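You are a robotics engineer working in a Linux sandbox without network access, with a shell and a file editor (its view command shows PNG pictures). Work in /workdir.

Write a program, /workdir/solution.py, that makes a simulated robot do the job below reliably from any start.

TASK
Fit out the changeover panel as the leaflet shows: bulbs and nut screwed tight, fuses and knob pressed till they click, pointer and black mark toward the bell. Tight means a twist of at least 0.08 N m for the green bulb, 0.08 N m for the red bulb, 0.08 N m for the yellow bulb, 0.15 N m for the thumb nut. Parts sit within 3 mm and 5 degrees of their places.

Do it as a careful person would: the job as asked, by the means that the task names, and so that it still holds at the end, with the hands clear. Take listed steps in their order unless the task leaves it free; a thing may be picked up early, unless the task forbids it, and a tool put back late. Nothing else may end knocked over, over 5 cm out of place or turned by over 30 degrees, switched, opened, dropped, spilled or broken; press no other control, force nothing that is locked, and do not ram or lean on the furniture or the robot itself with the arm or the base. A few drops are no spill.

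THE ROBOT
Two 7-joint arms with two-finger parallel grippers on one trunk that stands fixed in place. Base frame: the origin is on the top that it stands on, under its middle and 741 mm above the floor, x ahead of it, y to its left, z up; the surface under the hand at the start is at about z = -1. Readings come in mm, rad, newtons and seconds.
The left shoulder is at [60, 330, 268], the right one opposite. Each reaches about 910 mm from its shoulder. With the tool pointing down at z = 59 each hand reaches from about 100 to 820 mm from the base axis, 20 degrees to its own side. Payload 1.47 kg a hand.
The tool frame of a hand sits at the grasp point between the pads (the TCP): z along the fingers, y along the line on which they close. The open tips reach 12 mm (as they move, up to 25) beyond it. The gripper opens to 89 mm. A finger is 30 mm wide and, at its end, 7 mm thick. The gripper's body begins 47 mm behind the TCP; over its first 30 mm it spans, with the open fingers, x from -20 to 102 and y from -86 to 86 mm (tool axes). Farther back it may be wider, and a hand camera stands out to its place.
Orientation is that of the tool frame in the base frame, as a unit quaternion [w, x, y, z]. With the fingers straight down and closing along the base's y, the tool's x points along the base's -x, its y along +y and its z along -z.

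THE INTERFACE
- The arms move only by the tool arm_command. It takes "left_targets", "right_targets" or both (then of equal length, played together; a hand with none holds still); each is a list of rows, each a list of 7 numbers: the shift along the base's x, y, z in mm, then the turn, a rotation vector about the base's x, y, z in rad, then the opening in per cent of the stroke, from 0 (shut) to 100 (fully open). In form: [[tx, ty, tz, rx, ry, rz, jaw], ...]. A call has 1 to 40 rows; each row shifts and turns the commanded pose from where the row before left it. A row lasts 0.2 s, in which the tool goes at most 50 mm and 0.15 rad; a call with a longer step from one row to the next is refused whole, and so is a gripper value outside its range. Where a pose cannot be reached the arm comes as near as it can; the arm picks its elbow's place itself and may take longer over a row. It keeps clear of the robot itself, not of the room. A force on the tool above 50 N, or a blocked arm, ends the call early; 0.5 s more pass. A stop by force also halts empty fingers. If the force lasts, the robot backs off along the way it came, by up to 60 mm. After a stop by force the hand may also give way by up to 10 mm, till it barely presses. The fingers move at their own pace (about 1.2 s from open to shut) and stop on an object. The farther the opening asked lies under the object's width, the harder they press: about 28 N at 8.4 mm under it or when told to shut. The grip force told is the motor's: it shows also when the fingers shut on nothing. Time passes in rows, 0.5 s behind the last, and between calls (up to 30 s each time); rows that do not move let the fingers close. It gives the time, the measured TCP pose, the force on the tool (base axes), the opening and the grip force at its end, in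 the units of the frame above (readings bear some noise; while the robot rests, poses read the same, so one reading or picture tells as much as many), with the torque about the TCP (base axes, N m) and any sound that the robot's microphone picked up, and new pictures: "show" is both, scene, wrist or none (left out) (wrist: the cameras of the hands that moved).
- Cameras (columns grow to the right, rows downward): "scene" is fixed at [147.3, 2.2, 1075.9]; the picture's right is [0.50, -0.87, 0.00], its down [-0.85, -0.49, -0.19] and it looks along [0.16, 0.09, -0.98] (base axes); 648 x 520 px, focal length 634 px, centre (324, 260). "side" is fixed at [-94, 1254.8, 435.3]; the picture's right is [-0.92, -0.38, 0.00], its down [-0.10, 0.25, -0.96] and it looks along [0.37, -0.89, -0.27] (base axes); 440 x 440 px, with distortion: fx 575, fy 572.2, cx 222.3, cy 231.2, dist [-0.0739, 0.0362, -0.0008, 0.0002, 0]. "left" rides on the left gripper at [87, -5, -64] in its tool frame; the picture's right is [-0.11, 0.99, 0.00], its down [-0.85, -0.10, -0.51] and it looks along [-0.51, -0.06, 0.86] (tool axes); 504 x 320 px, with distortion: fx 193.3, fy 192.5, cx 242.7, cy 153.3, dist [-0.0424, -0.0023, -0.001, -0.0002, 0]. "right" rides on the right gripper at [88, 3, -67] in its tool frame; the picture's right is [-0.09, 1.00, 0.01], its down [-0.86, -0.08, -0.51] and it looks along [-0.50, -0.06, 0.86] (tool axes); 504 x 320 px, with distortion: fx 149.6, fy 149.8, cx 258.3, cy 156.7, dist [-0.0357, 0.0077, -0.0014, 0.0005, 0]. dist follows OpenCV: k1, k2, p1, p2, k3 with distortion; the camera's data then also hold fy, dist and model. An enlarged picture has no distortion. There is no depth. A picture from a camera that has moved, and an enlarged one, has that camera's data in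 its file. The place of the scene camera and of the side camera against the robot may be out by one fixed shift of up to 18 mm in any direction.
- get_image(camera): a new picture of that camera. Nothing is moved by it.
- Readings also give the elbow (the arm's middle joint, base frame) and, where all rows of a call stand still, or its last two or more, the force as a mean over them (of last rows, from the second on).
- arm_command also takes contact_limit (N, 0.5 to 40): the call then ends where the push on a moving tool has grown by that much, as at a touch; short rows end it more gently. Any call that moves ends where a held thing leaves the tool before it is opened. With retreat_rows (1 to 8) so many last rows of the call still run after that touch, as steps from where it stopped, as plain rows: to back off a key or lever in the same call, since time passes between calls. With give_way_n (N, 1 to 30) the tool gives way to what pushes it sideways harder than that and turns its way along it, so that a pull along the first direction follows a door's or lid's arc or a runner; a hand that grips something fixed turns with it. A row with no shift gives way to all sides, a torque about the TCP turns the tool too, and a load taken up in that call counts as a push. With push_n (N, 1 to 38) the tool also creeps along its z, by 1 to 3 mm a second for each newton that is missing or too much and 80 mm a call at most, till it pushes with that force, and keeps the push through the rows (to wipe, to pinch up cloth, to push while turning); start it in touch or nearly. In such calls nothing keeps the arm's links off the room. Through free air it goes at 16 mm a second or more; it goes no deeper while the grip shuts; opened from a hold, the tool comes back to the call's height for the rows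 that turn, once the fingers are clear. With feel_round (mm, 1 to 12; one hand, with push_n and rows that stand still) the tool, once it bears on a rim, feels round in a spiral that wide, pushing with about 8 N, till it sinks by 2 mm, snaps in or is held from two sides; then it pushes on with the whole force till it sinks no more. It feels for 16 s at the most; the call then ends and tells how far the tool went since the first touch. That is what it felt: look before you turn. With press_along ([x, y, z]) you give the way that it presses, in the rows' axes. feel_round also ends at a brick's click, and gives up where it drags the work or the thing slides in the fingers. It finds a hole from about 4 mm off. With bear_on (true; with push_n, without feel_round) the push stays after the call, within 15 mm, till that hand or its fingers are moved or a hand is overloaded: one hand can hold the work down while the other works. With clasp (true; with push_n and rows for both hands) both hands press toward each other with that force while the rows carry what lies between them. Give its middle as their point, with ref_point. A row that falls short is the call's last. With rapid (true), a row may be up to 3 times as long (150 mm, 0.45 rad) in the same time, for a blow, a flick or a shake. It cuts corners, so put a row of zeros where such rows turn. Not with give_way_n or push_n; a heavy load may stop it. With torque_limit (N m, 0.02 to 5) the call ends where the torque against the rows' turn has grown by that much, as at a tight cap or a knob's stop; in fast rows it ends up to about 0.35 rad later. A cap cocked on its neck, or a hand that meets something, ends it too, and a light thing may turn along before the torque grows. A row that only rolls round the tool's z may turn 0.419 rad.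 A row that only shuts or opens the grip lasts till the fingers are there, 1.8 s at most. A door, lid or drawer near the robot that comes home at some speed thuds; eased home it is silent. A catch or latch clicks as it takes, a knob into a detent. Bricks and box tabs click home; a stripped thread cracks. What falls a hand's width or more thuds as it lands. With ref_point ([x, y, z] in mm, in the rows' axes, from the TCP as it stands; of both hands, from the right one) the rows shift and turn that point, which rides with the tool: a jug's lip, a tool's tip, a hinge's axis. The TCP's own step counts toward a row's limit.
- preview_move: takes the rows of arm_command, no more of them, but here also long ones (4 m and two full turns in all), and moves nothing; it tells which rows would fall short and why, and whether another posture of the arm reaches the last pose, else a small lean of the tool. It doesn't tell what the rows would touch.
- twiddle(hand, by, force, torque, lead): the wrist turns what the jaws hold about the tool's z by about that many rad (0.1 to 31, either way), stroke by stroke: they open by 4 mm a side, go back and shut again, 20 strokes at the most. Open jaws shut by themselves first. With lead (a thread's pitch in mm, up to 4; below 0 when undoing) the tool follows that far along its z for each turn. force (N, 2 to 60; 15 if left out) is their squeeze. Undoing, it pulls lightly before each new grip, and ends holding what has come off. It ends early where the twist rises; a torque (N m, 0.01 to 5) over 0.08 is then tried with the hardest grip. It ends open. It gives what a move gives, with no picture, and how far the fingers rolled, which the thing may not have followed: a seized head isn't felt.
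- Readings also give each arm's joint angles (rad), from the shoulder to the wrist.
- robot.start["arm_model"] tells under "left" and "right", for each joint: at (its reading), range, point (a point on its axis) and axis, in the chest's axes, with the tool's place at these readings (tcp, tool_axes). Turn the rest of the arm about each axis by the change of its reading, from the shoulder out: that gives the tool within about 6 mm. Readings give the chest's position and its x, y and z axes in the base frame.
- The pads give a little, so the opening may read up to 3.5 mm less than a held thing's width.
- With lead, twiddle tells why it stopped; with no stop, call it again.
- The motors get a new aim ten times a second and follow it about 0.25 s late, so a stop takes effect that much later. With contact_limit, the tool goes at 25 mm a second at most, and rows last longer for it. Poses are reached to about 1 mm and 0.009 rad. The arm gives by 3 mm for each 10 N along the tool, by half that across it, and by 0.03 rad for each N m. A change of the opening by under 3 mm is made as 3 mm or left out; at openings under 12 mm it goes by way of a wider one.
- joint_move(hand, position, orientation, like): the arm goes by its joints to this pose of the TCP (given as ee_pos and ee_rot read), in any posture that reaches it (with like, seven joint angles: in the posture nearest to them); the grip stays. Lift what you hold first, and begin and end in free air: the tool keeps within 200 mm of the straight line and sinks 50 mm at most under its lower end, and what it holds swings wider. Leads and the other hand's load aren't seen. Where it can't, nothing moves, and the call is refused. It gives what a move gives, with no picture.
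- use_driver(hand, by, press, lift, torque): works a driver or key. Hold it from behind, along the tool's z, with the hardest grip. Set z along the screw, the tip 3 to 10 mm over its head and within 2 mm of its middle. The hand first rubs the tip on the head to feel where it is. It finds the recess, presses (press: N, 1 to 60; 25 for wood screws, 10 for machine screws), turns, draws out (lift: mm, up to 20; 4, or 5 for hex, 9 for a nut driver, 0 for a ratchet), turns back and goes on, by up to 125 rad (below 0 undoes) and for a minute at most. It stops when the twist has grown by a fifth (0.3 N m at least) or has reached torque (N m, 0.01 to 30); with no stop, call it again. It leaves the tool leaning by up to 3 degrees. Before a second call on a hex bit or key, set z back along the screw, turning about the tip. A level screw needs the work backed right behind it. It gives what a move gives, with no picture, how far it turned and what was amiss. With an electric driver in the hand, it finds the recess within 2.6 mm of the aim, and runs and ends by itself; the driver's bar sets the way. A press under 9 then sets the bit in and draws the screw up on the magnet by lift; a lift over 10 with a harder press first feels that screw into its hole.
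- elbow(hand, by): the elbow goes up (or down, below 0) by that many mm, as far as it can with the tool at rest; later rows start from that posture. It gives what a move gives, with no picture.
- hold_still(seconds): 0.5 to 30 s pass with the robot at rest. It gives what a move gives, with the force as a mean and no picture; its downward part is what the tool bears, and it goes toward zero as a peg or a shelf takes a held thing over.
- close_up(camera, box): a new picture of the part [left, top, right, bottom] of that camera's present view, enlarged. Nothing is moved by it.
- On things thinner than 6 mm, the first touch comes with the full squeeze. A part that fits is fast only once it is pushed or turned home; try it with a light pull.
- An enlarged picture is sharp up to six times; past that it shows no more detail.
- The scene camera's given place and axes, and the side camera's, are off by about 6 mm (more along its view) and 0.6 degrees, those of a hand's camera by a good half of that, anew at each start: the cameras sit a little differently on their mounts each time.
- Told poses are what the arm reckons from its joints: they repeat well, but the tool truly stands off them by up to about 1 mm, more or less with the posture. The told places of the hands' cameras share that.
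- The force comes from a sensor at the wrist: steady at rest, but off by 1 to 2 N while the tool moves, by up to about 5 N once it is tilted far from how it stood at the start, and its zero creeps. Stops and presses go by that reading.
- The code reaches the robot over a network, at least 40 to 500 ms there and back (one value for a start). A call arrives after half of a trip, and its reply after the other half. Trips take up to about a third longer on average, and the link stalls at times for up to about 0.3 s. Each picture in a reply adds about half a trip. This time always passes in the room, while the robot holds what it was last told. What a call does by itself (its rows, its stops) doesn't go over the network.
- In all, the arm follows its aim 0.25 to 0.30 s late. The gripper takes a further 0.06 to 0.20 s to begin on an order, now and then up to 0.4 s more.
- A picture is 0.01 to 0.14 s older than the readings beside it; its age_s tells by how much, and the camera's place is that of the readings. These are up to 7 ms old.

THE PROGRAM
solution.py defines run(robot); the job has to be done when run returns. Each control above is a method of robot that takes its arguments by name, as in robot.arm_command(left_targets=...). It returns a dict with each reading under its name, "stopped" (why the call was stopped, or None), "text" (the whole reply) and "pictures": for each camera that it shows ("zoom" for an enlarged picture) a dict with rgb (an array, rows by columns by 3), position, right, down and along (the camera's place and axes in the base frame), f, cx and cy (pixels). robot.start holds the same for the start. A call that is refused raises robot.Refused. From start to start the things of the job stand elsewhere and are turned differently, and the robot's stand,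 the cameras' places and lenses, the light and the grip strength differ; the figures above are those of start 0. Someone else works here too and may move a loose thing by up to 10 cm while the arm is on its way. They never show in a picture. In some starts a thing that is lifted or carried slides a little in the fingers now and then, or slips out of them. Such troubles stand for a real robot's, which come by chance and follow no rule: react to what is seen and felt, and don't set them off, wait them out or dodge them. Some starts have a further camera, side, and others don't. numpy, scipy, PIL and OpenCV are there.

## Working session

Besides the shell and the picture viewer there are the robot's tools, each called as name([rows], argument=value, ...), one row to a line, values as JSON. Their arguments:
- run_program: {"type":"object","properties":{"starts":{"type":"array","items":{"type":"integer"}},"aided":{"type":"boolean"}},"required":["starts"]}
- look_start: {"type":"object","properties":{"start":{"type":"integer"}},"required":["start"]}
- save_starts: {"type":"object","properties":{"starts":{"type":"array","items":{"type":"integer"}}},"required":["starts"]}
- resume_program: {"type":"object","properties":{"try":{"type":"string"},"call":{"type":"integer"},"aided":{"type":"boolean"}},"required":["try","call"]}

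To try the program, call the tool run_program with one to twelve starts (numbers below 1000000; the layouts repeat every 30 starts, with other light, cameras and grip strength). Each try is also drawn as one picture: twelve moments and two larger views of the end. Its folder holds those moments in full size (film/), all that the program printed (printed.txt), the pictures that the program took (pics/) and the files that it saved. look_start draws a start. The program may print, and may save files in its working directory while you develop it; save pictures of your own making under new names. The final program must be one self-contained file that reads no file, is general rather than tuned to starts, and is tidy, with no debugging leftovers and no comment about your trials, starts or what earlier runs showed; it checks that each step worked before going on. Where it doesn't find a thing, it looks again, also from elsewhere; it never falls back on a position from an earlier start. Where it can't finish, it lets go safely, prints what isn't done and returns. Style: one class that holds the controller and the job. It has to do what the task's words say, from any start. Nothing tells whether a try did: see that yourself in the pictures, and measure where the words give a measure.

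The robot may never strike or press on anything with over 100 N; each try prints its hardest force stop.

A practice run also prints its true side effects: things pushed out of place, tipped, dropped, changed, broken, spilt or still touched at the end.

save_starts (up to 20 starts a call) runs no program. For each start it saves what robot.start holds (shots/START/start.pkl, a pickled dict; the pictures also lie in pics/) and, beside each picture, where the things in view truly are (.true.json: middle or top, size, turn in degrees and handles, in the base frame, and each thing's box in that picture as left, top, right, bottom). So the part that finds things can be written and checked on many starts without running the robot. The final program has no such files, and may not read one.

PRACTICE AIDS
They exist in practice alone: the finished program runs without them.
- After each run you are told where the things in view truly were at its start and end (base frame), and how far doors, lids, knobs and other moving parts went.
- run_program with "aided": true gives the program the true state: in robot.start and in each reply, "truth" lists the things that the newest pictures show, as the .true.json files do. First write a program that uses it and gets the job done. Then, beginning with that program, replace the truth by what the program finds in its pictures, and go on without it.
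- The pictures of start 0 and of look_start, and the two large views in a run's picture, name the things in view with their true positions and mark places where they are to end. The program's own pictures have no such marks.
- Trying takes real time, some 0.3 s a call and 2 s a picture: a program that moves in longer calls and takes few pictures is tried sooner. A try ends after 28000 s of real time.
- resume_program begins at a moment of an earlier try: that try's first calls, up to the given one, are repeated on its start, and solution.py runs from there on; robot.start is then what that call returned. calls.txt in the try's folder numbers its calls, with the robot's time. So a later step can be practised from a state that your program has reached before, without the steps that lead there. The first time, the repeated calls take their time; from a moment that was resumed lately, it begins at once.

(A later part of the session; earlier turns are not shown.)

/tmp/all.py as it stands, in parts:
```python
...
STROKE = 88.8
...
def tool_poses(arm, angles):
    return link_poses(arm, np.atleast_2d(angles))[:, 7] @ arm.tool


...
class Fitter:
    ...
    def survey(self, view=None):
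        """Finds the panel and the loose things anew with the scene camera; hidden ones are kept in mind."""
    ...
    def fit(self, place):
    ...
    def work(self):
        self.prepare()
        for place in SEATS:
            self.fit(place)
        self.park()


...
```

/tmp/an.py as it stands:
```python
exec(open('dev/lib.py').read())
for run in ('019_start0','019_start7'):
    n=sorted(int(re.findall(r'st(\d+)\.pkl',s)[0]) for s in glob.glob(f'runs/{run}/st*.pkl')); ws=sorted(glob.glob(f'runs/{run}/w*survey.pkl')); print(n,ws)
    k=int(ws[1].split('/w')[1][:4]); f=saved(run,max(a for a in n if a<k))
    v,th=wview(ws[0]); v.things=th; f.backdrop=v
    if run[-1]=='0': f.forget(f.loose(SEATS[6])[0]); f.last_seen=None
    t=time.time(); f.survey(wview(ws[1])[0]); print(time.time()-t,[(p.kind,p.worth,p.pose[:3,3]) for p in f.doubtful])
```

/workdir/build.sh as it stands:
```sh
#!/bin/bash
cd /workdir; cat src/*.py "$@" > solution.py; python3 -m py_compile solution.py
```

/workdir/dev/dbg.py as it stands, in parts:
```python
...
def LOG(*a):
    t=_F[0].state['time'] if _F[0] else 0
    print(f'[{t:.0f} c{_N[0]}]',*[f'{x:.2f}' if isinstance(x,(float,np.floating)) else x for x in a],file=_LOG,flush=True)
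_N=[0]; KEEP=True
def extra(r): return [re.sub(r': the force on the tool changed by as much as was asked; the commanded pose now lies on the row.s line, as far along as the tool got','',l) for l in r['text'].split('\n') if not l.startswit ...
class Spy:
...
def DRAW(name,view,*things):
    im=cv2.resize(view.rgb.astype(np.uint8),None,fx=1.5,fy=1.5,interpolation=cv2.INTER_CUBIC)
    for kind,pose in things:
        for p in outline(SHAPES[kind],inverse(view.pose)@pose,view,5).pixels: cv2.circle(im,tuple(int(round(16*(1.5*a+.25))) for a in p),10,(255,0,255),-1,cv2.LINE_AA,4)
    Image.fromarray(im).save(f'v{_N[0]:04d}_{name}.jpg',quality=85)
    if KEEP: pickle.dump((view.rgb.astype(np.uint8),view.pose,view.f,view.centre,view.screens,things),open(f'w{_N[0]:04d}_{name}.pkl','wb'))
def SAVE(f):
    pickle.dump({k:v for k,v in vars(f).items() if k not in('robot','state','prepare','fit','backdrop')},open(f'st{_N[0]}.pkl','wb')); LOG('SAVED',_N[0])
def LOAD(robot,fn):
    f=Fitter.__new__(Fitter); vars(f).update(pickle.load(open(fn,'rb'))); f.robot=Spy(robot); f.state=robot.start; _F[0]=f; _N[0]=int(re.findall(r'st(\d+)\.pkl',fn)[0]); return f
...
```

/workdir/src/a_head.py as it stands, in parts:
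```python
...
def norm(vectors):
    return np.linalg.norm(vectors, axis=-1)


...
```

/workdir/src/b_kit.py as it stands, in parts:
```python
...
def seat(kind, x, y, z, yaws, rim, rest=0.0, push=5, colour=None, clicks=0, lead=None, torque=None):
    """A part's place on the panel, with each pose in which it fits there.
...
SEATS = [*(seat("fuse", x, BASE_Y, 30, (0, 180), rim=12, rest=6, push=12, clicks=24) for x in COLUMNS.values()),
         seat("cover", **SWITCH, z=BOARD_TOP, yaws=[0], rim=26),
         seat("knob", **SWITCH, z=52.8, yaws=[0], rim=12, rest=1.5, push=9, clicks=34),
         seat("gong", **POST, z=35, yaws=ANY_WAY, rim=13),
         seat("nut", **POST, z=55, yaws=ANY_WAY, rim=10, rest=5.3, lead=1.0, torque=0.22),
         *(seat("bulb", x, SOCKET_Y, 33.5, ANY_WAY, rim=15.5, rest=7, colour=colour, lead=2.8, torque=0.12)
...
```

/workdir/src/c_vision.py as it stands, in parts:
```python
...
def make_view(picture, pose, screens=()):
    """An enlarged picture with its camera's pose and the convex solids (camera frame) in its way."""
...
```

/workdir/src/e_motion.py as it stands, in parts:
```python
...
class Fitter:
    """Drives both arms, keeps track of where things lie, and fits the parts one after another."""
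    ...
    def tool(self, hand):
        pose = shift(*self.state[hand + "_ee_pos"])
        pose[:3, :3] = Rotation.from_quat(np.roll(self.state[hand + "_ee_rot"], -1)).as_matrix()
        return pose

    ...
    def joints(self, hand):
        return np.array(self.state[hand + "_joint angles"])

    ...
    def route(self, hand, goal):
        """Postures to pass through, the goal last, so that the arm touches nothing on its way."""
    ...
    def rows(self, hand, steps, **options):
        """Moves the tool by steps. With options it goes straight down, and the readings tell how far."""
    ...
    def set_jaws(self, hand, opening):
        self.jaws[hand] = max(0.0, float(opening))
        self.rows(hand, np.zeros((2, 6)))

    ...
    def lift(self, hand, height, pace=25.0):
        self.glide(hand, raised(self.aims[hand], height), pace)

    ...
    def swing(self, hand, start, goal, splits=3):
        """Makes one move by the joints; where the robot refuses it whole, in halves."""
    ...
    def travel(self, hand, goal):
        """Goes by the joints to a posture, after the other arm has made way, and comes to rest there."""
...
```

```bash
cd /workdir && sed -i 's/v.things=th;/v.things=list(th);/' /tmp/an.py; timeout 500 python3 /tmp/an.py | grep -v "found [bgf]"; grep -n "" /tmp/all.py | wc -l; wc -l src/*.py | tail -1; grep -B3 -A1 "left the tool" runs/019_start0/log.txt | head -5 | cut -c1-200
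```

```text
[43, 89, 136, 162, 184, 298, 320, 347, 518, 689, 848, 1019] ['runs/019_start0/w0043_survey.pkl', 'runs/019_start0/w0347_survey.pkl', 'runs/019_start0/w0518_survey.pkl', 'runs/019_start0/w0689_survey.pkl', 'runs/019_start0/w0848_survey.pkl', 'runs/019_start0/w1019_survey.pkl']
leads [[430.0, -100.0, 18.0], [335.0, -230.0, 18.0], [165.0, -260.0, 18.0]] [('nut', None)]
1.2470359802246094 [('nut', np.float64(0.647625744342804), array([ 426.29, -104.44,   -1.58]))]
[46, 71, 108, 154, 199, 224, 409, 591, 771] ['runs/019_start7/w0046_survey.pkl', 'runs/019_start7/w0071_survey.pkl', 'runs/019_start7/w0409_survey.pkl', 'runs/019_start7/w0591_survey.pkl', 'runs/019_start7/w0771_survey.pkl']
found nut None 1.538358211517334 [ 464.5  -258.55    0.14]
found cover None 1.4024221897125244 [ 431.87 -354.23    8.03]
found knob None 1.2822496891021729 [ 347.27 -508.45    3.83]
leads [[445.0, 85.0, 13.0], [410.0, 170.0, 13.0]] []
3.0609290599823 []
1691
 1691 total
[533 c332] gripped 22.40 22.50 23.10 [ 0.3 -0.4 -0.2]
[533 c333]    > arm_command right {} [434.4, -318.6, 98.6] F [0.4, 0.0, -0.5] T [-0.01, 0.04, 0.01] w 22.40 22.60 ['stops so far: 1, the hardest at 203 N']
[535 c334] hold nut 0.85 [-0.23 -0.16  0.26  0.   -0.2  -0.  ] 22.40
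[535 c335]    > joint_move right {} [410.9, -109.2, 137.5] F [-3.4, 7.8, 1.0] T [-0.73, -0.33, 0.03] w 13.20 0.00 ['heard: thud', 'stops so far: 1, the hardest at 203 N', 'stopped (right hand): the he
[536 c335] SETBACK nut stopped (right hand): the held thing left the tool; the commanded pose is now the measured one
```

```bash
cd /workdir && cat > dev/main.py <<'EOF'
def dropper(f,prob):
    rng=np.random.default_rng(int(f.lenses['scene']['rgb'].sum())); done=set(); travel=f.travel; fit=f.fit; cur=[None]
    def fit2(pl): cur[0]=id(pl); return fit(pl)
    def travel2(h,goal):
        if f.held[h] is not None and cur[0] not in done:
            done.add(cur[0])
            if rng.random()<prob:
                R=f.route(h,goal); k=rng.integers(len(R))
                for q in R[:k]: f.swing(h,f.joints(h),q)
                a=f.joints(h); f.swing(h,a,a+rng.uniform(.1,.95)*(R[k]-a))
                d=(tool_poses(f.arms[h],R[k])[0]-f.tool(h))[:3,3]; d=d/norm(d)*min(20,norm(d)/3); d[2]=max(d[2],0)
                f.jaws[h]=STROKE; LOG('DROP',f.held[h].kind,f.tool(h)[:3,3]); f.rows(h,[np.r_[d,0,0,0]]*3+[np.zeros(6)]*4); f.set_jaws(h,0); f.lift(h,10)
                raise RuntimeError('test drop')
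        return travel(h,goal)
    f.travel=travel2; f.fit=fit2
def run(robot):
    t0=time.time(); c0=time.process_time()
    try:
        if robot.start['time']>1:
            fn=open('/workdir/dev/resume.txt').read().strip(); f=LOAD(robot,fn)
            for p in f.parts:
                if p.seat: p.seat=[s for s in SEATS if np.allclose(s.poses[0],p.seat.poses[0])][0]
            import glob
            rgb,pose,ff,c,sc,th=pickle.load(open(sorted(glob.glob(os.path.dirname(fn)+'/w*survey.pkl'))[0],'rb')); f.backdrop=make_view(dict(rgb=rgb,f=ff,cx=c[0]+.5,cy=c[1]+.5),pose); f.backdrop.things=list(th)
            DRAW('survey',f.backdrop,*th)
            f.prepare=lambda:None; fit=f.fit; f.fit=lambda pl:any(p.seat is pl for p in f.parts) or fit(pl)
        else: f=Fitter(Spy(robot)); _F[0]=f
        if DROP: dropper(f,DROP)
        f.work()
    except (Exception,Cap): LOG(traceback.format_exc()); print('CRASH',traceback.format_exc().strip().split('\n')[-1])
    LOG('END real',time.time()-t0,'cpu',time.process_time()-c0,os.getcwd())
EOF
sed -i "s/'prepare','fit','backdrop')/'prepare','fit','backdrop','travel')/; s/^CAP_REAL,CAP_SIM=.*/CAP_REAL,CAP_SIM,DROP=2400,1800,0/" dev/dbg.py
sed -i "s/and 'joints allow' not in l\]/and 'joints allow' not in l and 'stops so far' not in l]/" dev/dbg.py
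./build.sh dev/dbg.py dev/main.py
```

```text
(no output)
```

run_program(starts=[0,1,2,3,5,6,8,9,13,16])

```text
start 0: the program ran to its end; ended at 1123 s after 484 calls; force stops 0; side effects: none; picture: runs/022_start0/film.png
truly, at the start (base frame, mm): changeover panel middle [299.0, 65.0, 32.0], turned -85.0 degrees; switch cover middle [336.0, -282.0, 14.0], turned -85.0 degrees; bell gong middle [373.0, -163.0, 9.0], turned -20.0 degrees; green bulb middle [171.0, 485.0, 13.0], turned 104.0 degrees; red bulb middle [458.0, 123.0, 13.0], turned 81.0 degrees; yellow bulb middle [470.0, 228.0, 13.0], turned -108.0 degrees; porcelain fuse middle [287.0, 487.0, 10.0], turned -21.0 degrees; porcelain fuse middle [455.0, 320.0, 10.0], turned -84.0 degrees; porcelain fuse middle [485.0, 424.0, 10.0], turned 40.0 degrees; pointer knob middle [160.0, -250.0, 10.0], turned 38.0 degrees; thumb nut middle [434.0, -318.0, 6.0], turned -46.0 degrees; bulb block middle [275.0, 310.0, 11.0], turned -82.0 degrees; grooved block middle [242.0, 382.0, 9.0], turned -82.0 degrees; leaflet middle [624.0, 162.0, 132.0], turned -87.0 degrees; istikan tea glass middle [571.0, 607.0, 44.0], turned -29.0 degrees
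truly, at the end (base frame, mm): changeover panel middle [299.0, 65.0, 32.0], turned -85.0 degrees; switch cover middle [259.0, -47.0, 36.0], turned -85.0 degrees; bell gong middle [373.0, -37.0, 44.0], turned -5.0 degrees; green bulb middle [358.0, 196.0, 63.0], turned -128.0 degrees; red bulb middle [364.0, 129.0, 63.0], turned 179.0 degrees; yellow bulb middle [370.0, 62.0, 63.0], turned 148.0 degrees; porcelain fuse middle [245.0, 118.0, 47.0], turned -85.0 degrees; porcelain fuse middle [251.0, 52.0, 47.0], turned -85.0 degrees; porcelain fuse middle [239.0, 185.0, 47.0], turned -85.0 degrees; pointer knob middle [260.0, -47.0, 63.0], turned -84.0 degrees; thumb nut middle [372.0, -37.0, 61.0], turned -34.0 degrees; grooved block middle [242.0, 382.0, 9.0], turned -82.0 degrees
knob: it does not lie as it was thought to

start 1: the program ran to its end; ended at 1231 s after 581 calls; force stops 0; side effects: none; picture: runs/022_start1/film.png
truly, at the start (base frame, mm): changeover panel middle [373.0, -145.0, 27.0], turned -80.0 degrees; switch cover middle [539.0, -366.0, 9.0], turned -111.0 degrees; bell gong middle [400.0, -419.0, 4.0], turned -108.0 degrees; green bulb middle [506.0, -6.0, 8.0], turned -25.0 degrees; red bulb middle [533.0, -134.0, 8.0], turned -107.0 degrees; yellow bulb middle [190.0, 230.0, 8.0], turned -149.0 degrees; porcelain fuse middle [189.0, -60.0, 5.0], turned 115.0 degrees; porcelain fuse middle [74.0, 72.0, 5.0], turned 59.0 degrees; porcelain fuse middle [518.0, 171.0, 5.0], turned 35.0 degrees; pointer knob middle [205.0, -389.0, 5.0], turned -11.0 degrees; thumb nut middle [457.0, -482.0, 1.0], turned -162.0 degrees; bulb block middle [361.0, 94.0, 6.0], turned -81.0 degrees; leaflet middle [693.0, -96.0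, 127.0], turned -84.0 degrees; grooved block middle [320.0, 162.0, 4.0], turned -80.0 degrees; broad beans tin middle [801.0, -577.0, 48.0], turned -95.0 degrees
truly, at the end (base frame, mm): changeover panel middle [374.0, -145.0, 27.0], turned -80.0 degrees; switch cover middle [343.0, -261.0, 31.0], turned -80.0 degrees; bell gong middle [455.0, -241.0, 39.0], turned -42.0 degrees; green bulb middle [420.0, -10.0, 58.0], turned -136.0 degrees; red bulb middle [432.0, -76.0, 58.0], turned 133.0 degrees; yellow bulb middle [444.0, -142.0, 58.0], turned -172.0 degrees; porcelain fuse middle [314.0, -97.0, 42.0], turned 100.0 degrees; porcelain fuse middle [326.0, -163.0, 42.0], turned -80.0 degrees; porcelain fuse middle [303.0, -31.0, 42.0], turned -80.0 degrees; pointer knob middle [344.0, -260.0, 58.0], turned -80.0 degrees; thumb nut middle [456.0, -240.0, 56.0], turned -40.0 degrees
knob: it does not lie as it was thought to
green bulb: it does not lie as it was thought to

start 2: the program ran to its end; ended at 1593 s after 641 calls; force stops 0; side effects: none; picture: runs/022_start2/film.png
truly, at the start (base frame, mm): changeover panel middle [273.0, -43.0, 29.0], turned -81.0 degrees; switch cover middle [333.0, -263.0, 11.0], turned 148.0 degrees; bell gong middle [257.0, -484.0, 6.0], turned 180.0 degrees; green bulb middle [111.0, -45.0, 10.0], turned 165.0 degrees; red bulb middle [480.0, 39.0, 10.0], turned 97.0 degrees; yellow bulb middle [452.0, 198.0, 10.0], turned 65.0 degrees; porcelain fuse middle [41.0, 204.0, 7.0], turned 12.0 degrees; porcelain fuse middle [202.0, 381.0, 7.0], turned -170.0 degrees; porcelain fuse middle [284.0, 364.0, 7.0], turned -13.0 degrees; pointer knob middle [220.0, -265.0, 7.0], turned 151.0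 degrees; thumb nut middle [262.0, -409.0, 3.0], turned -54.0 degrees; leaflet middle [631.0, -9.0, 129.0], turned -81.0 degrees; bulb block middle [261.0, 182.0, 8.0], turned -81.0 degrees; grooved block middle [286.0, 287.0, 6.0], turned -89.0 degrees; broad beans tin middle [730.0, -497.0, 50.0], turned -43.0 degrees
truly, at the end (base frame, mm): changeover panel middle [273.0, -44.0, 29.0], turned -81.0 degrees; switch cover middle [241.0, -158.0, 33.0], turned -81.0 degrees; bell gong middle [353.0, -139.0, 41.0], turned -96.0 degrees; green bulb middle [111.0, -45.0, 10.0], turned 165.0 degrees; red bulb middle [480.0, 39.0, 10.0], turned 97.0 degrees; yellow bulb middle [452.0, 198.0, 10.0], turned 65.0 degrees; porcelain fuse middle [214.0, 6.0, 44.0], turned -81.0 degrees; porcelain fuse middle [203.0, 72.0, 44.0], turned -81.0 degrees; porcelain fuse middle [225.0, -61.0, 44.0], turned 99.0 degrees; pointer knob middle [242.0, -158.0, 60.0], turned -80.0 degrees; thumb nut middle [353.0, -140.0, 58.0], turned 8.0 degrees
fuse: stopped (left hand): the held thing left the tool; the commanded pose is now the measured one
cover: it does not lie as it was thought to
knob: it does not lie as it was thought to
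knob: it does not lie as it was thought to
green bulb: no hand can take it where it lies
green bulb: no hand can take it where it lies
green bulb: no hand can take it where it lies
green bulb: no hand can take it where it lies
green bulb: no hand can take it where it lies
green bulb: no hand can take it where it lies
CRASH RuntimeError: too many setbacks

start 3: the program ran to its end; ended at 1314 s after 517 calls; force stops 0; side effects: none; picture: runs/022_start3/film.png
truly, at the start (base frame, mm): changeover panel middle [296.0, 135.0, 32.0], turned -95.0 degrees; switch cover middle [292.0, -224.0, 14.0], turned 31.0 degrees; bell gong middle [376.0, -266.0, 9.0], turned -91.0 degrees; green bulb middle [441.0, 36.0, 13.0], turned -95.0 degrees; red bulb middle [520.0, 433.0, 13.0], turned 15.0 degrees; yellow bulb middle [470.0, 170.0, 13.0], turned -116.0 degrees; porcelain fuse middle [359.0, 549.0, 10.0], turned 160.0 degrees; porcelain fuse middle [479.0, 318.0, 10.0], turned -83.0 degrees; porcelain fuse middle [92.0, 220.0, 10.0], turned -67.0 degrees; pointer knob middle [446.0, -21.0, 10.0], turned -33.0 degrees; thumb nut middle [190.0, -210.0, 6.0], turned -79.0 degrees; leaflet middle [624.0, 98.0, 132.0], turned -93.0 degrees; grooved block middle [336.0, 468.0, 9.0], turned -102.0 degrees; bulb block middle [332.0, 376.0, 11.0], turned -105.0 degrees; istikan tea glass middle [659.0, 539.0, 45.0], turned -93.0 degrees; blue-rimmed tea saucer middle [659.0, 539.0, 9.0], turned -106.0 degrees
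truly, at the end (base frame, mm): changeover panel middle [296.0, 134.0, 32.0], turned -95.0 degrees; switch cover middle [236.0, 31.0, 36.0], turned -96.0 degrees; bell gong middle [349.0, 21.0, 44.0], turned -56.0 degrees; green bulb middle [376.0, 253.0, 63.0], turned -179.0 degrees; red bulb middle [370.0, 186.0, 63.0], turned 120.0 degrees; yellow bulb middle [365.0, 119.0, 63.0], turned 117.0 degrees; porcelain fuse middle [257.0, 263.0, 48.0], turned 85.0 degrees; porcelain fuse middle [245.0, 130.0, 47.0], turned -95.0 degrees; porcelain fuse middle [251.0, 197.0, 47.0], turned -95.0 degrees; pointer knob middle [237.0, 31.0, 63.0], turned -95.0 degrees; thumb nut middle [350.0, 21.0, 61.0], turned 125.0 degrees; grooved block middle [336.0, 468.0, 9.0], turned -102.0 degrees
knob: it does not lie as it was thought to
knob: it does not lie as it was thought to
gong: it does not lie as it was thought to
yellow bulb: it does not lie as it was thought to

start 5: the program ran to its end; ended at 1276 s after 558 calls; force stops 0; side effects: none; picture: runs/022_start5/film.png
truly, at the start (base frame, mm): changeover panel middle [298.0, 62.0, 23.0], turned -104.0 degrees; switch cover middle [251.0, -363.0, 5.0], turned -82.0 degrees; bell gong middle [295.0, -199.0, 0.0], turned 51.0 degrees; green bulb middle [352.0, 279.0, 4.0], turned 49.0 degrees; red bulb middle [486.0, 250.0, 4.0], turned 122.0 degrees; yellow bulb middle [222.0, 366.0, 4.0], turned 130.0 degrees; porcelain fuse middle [359.0, 537.0, 1.0], turned 45.0 degrees; porcelain fuse middle [582.0, 368.0, 1.0], turned 30.0 degrees; porcelain fuse middle [494.0, 442.0, 1.0], turned 99.0 degrees; pointer knob middle [434.0, -229.0, 1.0], turned 79.0 degrees; thumb nut middle [239.0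, -250.0, -3.0], turned -102.0 degrees; bulb block middle [332.0, 322.0, 2.0], turned -94.0 degrees; grooved block middle [317.0, 457.0, 0.0], turned -90.0 degrees; leaflet middle [649.0, 69.0, 123.0], turned -92.0 degrees
truly, at the end (base frame, mm): changeover panel middle [298.0, 62.0, 23.0], turned -104.0 degrees; switch cover middle [223.0, -31.0, 27.0], turned -104.0 degrees; bell gong middle [335.0, -58.0, 35.0], turned 76.0 degrees; green bulb middle [396.0, 167.0, 54.0], turned -85.0 degrees; red bulb middle [380.0, 102.0, 54.0], turned 130.0 degrees; yellow bulb middle [364.0, 37.0, 54.0], turned 172.0 degrees; porcelain fuse middle [264.0, 130.0, 38.0], turned -104.0 degrees; porcelain fuse middle [248.0, 65.0, 38.0], turned -104.0 degrees; porcelain fuse middle [280.0, 195.0, 38.0], turned -104.0 degrees; pointer knob middle [225.0, -31.0, 54.0], turned -104.0 degrees; thumb nut middle [334.0, -58.0, 52.0], turned 131.0 degrees; grooved block middle [317.0, 457.0, 0.0], turned -90.0 degrees
gong: it does not lie as it was thought to
green bulb: it does not lie as it was thought to

start 6: the program ran to its end; ended at 524 s after 274 calls; force stops 0; side effects: none; picture: runs/022_start6/film.png
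truly, at the start (base frame, mm): changeover panel middle [343.0, -205.0, 26.0], turned -80.0 degrees; switch cover middle [578.0, -526.0, 9.0], turned 176.0 degrees; bell gong middle [167.0, -396.0, 4.0], turned -77.0 degrees; green bulb middle [167.0, -153.0, 8.0], turned 122.0 degrees; red bulb middle [461.0, 74.0, 8.0], turned -6.0 degrees; yellow bulb middle [493.0, -154.0, 8.0], turned 31.0 degrees; porcelain fuse middle [70.0, -164.0, 5.0], turned -53.0 degrees; porcelain fuse middle [344.0, 236.0, 5.0], turned 49.0 degrees; porcelain fuse middle [126.0, 149.0, 5.0], turned -103.0 degrees; pointer knob middle [169.0, -296.0, 4.0], turned -180.0 degrees; thumb nut middle [449.0, -478.0, 1.0], turned 15.0 degrees; leaflet middle [660.0, -141.0, 126.0], turned -81.0 degrees; bulb block middle [306.0, 27.0, 6.0], turned -82.0 degrees; grooved block middle [325.0, 118.0, 3.0], turned -74.0 degrees
truly, at the end (base frame, mm): changeover panel middle [343.0, -205.0, 26.0], turned -80.0 degrees; switch cover middle [313.0, -320.0, 31.0], turned -80.0 degrees; bell gong middle [167.0, -396.0, 4.0], turned -77.0 degrees; green bulb middle [167.0, -153.0, 8.0], turned 122.0 degrees; red bulb middle [461.0, 74.0, 8.0], turned -6.0 degrees; yellow bulb middle [493.0, -154.0, 8.0], turned 31.0 degrees; porcelain fuse middle [295.0, -223.0, 42.0], turned -79.0 degrees; porcelain fuse middle [271.0, -91.0, 42.0], turned 100.0 degrees; porcelain fuse middle [283.0, -157.0, 42.0], turned 100.0 degrees; pointer knob middle [169.0, -296.0, 4.0], turned -180.0 degrees; thumb nut middle [449.0, -478.0, 1.0], turned 15.0 degrees
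knob: no hand can take it where it lies
knob: no hand can take it where it lies
knob: no hand can take it where it lies
knob: no hand can take it where it lies
knob: no hand can take it where it lies
knob: no hand can take it where it lies
CRASH RuntimeError: too many setbacks

start 8: the program ran to its end; ended at 1280 s after 535 calls; force stops 0; side effects: none; picture: runs/022_start8/film.png
truly, at the start (base frame, mm): changeover panel middle [313.0, -180.0, 26.0], turned -85.0 degrees; switch cover middle [342.0, -645.0, 9.0], turned 2.0 degrees; bell gong middle [375.0, -457.0, 4.0], turned -61.0 degrees; green bulb middle [135.0, 213.0, 8.0], turned -136.0 degrees; red bulb middle [460.0, 1.0, 8.0], turned 73.0 degrees; yellow bulb middle [295.0, 88.0, 8.0], turned 175.0 degrees; porcelain fuse middle [308.0, 271.0, 5.0], turned 53.0 degrees; porcelain fuse middle [479.0, 181.0, 5.0], turned 43.0 degrees; porcelain fuse middle [153.0, 50.0, 5.0], turned -5.0 degrees; pointer knob middle [491.0, -497.0, 4.0], turned -178.0 degrees; thumb nut middle [470.0, -331.0, 1.0], turned 178.0 degrees; bulb block middle [306.0, 49.0, 6.0], turned -84.0 degrees; grooved block middle [266.0, 145.0, 3.0], turned -81.0 degrees; leaflet middle [645.0, -199.0, 126.0], turned -81.0 degrees; istikan tea glass middle [625.0, 385.0, 39.0], turned -55.0 degrees; blue-rimmed tea saucer middle [625.0, 385.0, 3.0], turned -67.0 degrees
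truly, at the end (base frame, mm): changeover panel middle [313.0, -180.0, 26.0], turned -85.0 degrees; switch cover middle [273.0, -292.0, 31.0], turned -84.0 degrees; bell gong middle [386.0, -281.0, 39.0], turned 111.0 degrees; green bulb middle [372.0, -49.0, 57.0], turned -122.0 degrees; red bulb middle [378.0, -116.0, 57.0], turned 173.0 degrees; yellow bulb middle [384.0, -183.0, 57.0], turned -160.0 degrees; porcelain fuse middle [252.0, -60.0, 42.0], turned 95.0 degrees; porcelain fuse middle [258.0, -127.0, 42.0], turned 95.0 degrees; porcelain fuse middle [264.0, -194.0, 42.0], turned -85.0 degrees; pointer knob middle [274.0, -292.0, 57.0], turned -85.0 degrees; thumb nut middle [387.0, -282.0, 56.0], turned -165.0 degrees
knob: it does not lie as it was thought to
knob: it does not lie as it was thought to
yellow bulb: it does not lie as it was thought to

start 9: the program ran to its end; ended at 1712 s after 721 calls; force stops 0; side effects: none; picture: runs/022_start9/film.png
truly, at the start (base frame, mm): changeover panel middle [348.0, -39.0, 29.0], turned -92.0 degrees; switch cover middle [429.0, -286.0, 12.0], turned 146.0 degrees; bell gong middle [400.0, -390.0, 7.0], turned 136.0 degrees; green bulb middle [242.0, 378.0, 11.0], turned 83.0 degrees; red bulb middle [188.0, 251.0, 11.0], turned 159.0 degrees; yellow bulb middle [386.0, 383.0, 11.0], turned 82.0 degrees; porcelain fuse middle [179.0, 133.0, 8.0], turned -98.0 degrees; porcelain fuse middle [476.0, 353.0, 8.0], turned 91.0 degrees; porcelain fuse middle [507.0, -16.0, 8.0], turned -67.0 degrees; pointer knob middle [330.0, -306.0, 7.0], turned -149.0 degrees; thumb nut middle [253.0, -337.0, 4.0], turned 120.0 degrees; bulb block middle [346.0, 202.0, 9.0], turned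 -104.0 degrees; leaflet middle [657.0, -46.0, 129.0], turned -91.0 degrees; grooved block middle [382.0, 281.0, 6.0], turned -98.0 degrees; istikan tea glass middle [675.0, 402.0, 42.0], turned -43.0 degrees
truly, at the end (base frame, mm): changeover panel middle [349.0, -40.0, 29.0], turned -92.0 degrees; switch cover middle [294.0, -145.0, 34.0], turned -92.0 degrees; bell gong middle [408.0, -150.0, 41.0], turned 117.0 degrees; green bulb middle [424.0, 82.0, 60.0], turned 141.0 degrees; red bulb middle [421.0, 15.0, 60.0], turned 155.0 degrees; yellow bulb middle [418.0, -52.0, 60.0], turned 154.0 degrees; porcelain fuse middle [302.0, 20.0, 45.0], turned 88.0 degrees; porcelain fuse middle [304.0, 87.0, 45.0], turned -92.0 degrees; porcelain fuse middle [299.0, -46.0, 45.0], turned -93.0 degrees; pointer knob middle [295.0, -145.0, 60.0], turned -92.0 degrees; thumb nut middle [408.0, -150.0, 58.0], turned -89.0 degrees
knob: it does not lie as it was thought to
knob: it does not lie as it was thought to
knob: it does not lie as it was thought to
knob: it does not lie as it was thought to
knob: it does not lie as it was thought to
red bulb: it does not lie as it was thought to
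red bulb: it does not lie as it was thought to

start 13: the program ran to its end; ended at 1273 s after 502 calls; force stops 0; side effects: none; picture: runs/022_start13/film.png
truly, at the start (base frame, mm): changeover panel middle [410.0, -176.0, 29.0], turned -82.0 degrees; switch cover middle [607.0, -404.0, 11.0], turned 95.0 degrees; bell gong middle [211.0, -397.0, 6.0], turned 87.0 degrees; green bulb middle [346.0, 229.0, 10.0], turned 148.0 degrees; red bulb middle [134.0, -203.0, 10.0], turned 126.0 degrees; yellow bulb middle [165.0, 201.0, 10.0], turned 75.0 degrees; porcelain fuse middle [84.0, 29.0, 7.0], turned 33.0 degrees; porcelain fuse middle [559.0, 158.0, 7.0], turned -124.0 degrees; porcelain fuse middle [467.0, 106.0, 7.0], turned 63.0 degrees; pointer knob middle [400.0, -513.0, 7.0], turned 101.0 degrees; thumb nut middle [235.0, -516.0, 3.0], turned 20.0 degrees; leaflet middle [659.0, -101.0, 129.0], turned -83.0 degrees; bulb block middle [319.0, 46.0, 8.0], turned -81.0 degrees; grooved block middle [305.0, 129.0, 6.0], turned -81.0 degrees
truly, at the end (base frame, mm): changeover panel middle [410.0, -176.0, 29.0], turned -82.0 degrees; switch cover middle [376.0, -291.0, 33.0], turned -81.0 degrees; bell gong middle [489.0, -273.0, 41.0], turned 66.0 degrees; green bulb middle [461.0, -42.0, 60.0], turned -103.0 degrees; red bulb middle [470.0, -109.0, 60.0], turned 132.0 degrees; yellow bulb middle [480.0, -175.0, 60.0], turned 174.0 degrees; porcelain fuse middle [342.0, -60.0, 44.0], turned 98.0 degrees; porcelain fuse middle [362.0, -192.0, 45.0], turned -82.0 degrees; porcelain fuse middle [352.0, -126.0, 45.0], turned 98.0 degrees; pointer knob middle [377.0, -290.0, 60.0], turned -82.0 degrees; thumb nut middle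 [489.0, -274.0, 58.0], turned 35.0 degrees; scrap tray middle [149.0, 925.0, 7.0], turned -81.0 degrees
knob: it does not lie as it was thought to
knob: it does not lie as it was thought to
yellow bulb: it does not lie as it was thought to

start 16: the program ran to its end; ended at 1284 s after 551 calls; force stops 0; side effects: none; picture: runs/022_start16/film.png
truly, at the start (base frame, mm): changeover panel middle [387.0, -117.0, 27.0], turned -77.0 degrees; switch cover middle [288.0, -507.0, 9.0], turned -141.0 degrees; bell gong middle [352.0, -377.0, 4.0], turned 8.0 degrees; green bulb middle [477.0, 177.0, 8.0], turned 107.0 degrees; red bulb middle [198.0, 246.0, 8.0], turned 152.0 degrees; yellow bulb middle [415.0, 311.0, 8.0], turned 73.0 degrees; porcelain fuse middle [282.0, 301.0, 5.0], turned 138.0 degrees; porcelain fuse middle [310.0, 144.0, 6.0], turned -77.0 degrees; porcelain fuse middle [123.0, -8.0, 5.0], turned -13.0 degrees; pointer knob middle [449.0, -381.0, 5.0], turned -157.0 degrees; thumb nut middle [205.0, -485.0, 1.0], turned -77.0 degrees; leaflet middle [640.0, -99.0, 127.0], turned -75.0 degrees; bulb block middle [287.0, 96.0, 6.0], turned -77.0 degrees; grooved block middle [268.0, 179.0, 4.0], turned -77.0 degrees
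truly, at the end (base frame, mm): changeover panel middle [387.0, -117.0, 27.0], turned -77.0 degrees; switch cover middle [362.0, -233.0, 31.0], turned -77.0 degrees; bell gong middle [473.0, -208.0, 39.0], turned -10.0 degrees; green bulb middle [428.0, 21.0, 58.0], turned -85.0 degrees; red bulb middle [443.0, -45.0, 58.0], turned 80.0 degrees; yellow bulb middle [457.0, -110.0, 58.0], turned 158.0 degrees; porcelain fuse middle [326.0, -71.0, 42.0], turned 103.0 degrees; porcelain fuse middle [341.0, -136.0, 42.0], turned 103.0 degrees; porcelain fuse middle [311.0, -6.0, 42.0], turned 103.0 degrees; pointer knob middle [363.0, -233.0, 58.0], turned -77.0 degrees; thumb nut middle [473.0, -208.0, 56.0], turned 0.0 degrees; scrap tray middle [64.0, 963.0, 5.0], turned -77.0 degrees; tomato paste tin middle [486.0, 824.0, 52.0], turned -64.0 degrees
fuse: it does not lie as it was thought to
knob: it does not lie as it was thought to
```

```bash
cd /workdir && ls && wc -l src/*.py dev/*.py && ls runs | tail -30
```

```text
__pycache__
build.sh
dev
pics
runs
shots
solution.py
src
start0
survey.py
   109 src/a_head.py
   157 src/b_kit.py
   306 src/c_vision.py
   180 src/d_arm.py
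   242 src/e_motion.py
   127 src/f_look.py
   282 src/g_plan.py
   288 src/h_work.py
    13 dev/balls.py
    44 dev/dbg.py
    24 dev/det.py
     9 dev/e1.py
    17 dev/e10.py
    18 dev/e2.py
    36 dev/e3.py
    35 dev/e4.py
    50 dev/e5.py
    36 dev/e6.py
    20 dev/e7.py
    14 dev/e8.py
    20 dev/e9.py
    15 dev/ed.py
    45 dev/lib.py
    31 dev/main.py
    44 dev/measure.py
    29 dev/measure2.py
    11 dev/mont.py
    13 dev/plan.py
    13 dev/press.py
    14 dev/t.py
    21 dev/tri.py
    44 dev/xlib.py
  2307 total
010_start0
011_start0
012_start0
013_start0
014_start0
015_start0
015_start1
015_start3
015_start7
016_start3
017_start3
018_start3
019_start0
019_start1
019_start3
019_start4
019_start7
019_start9
020_start1
021_start9
022_start0
022_start1
022_start13
022_start16
022_start2
022_start3
022_start5
022_start6
022_start8
022_start9
```

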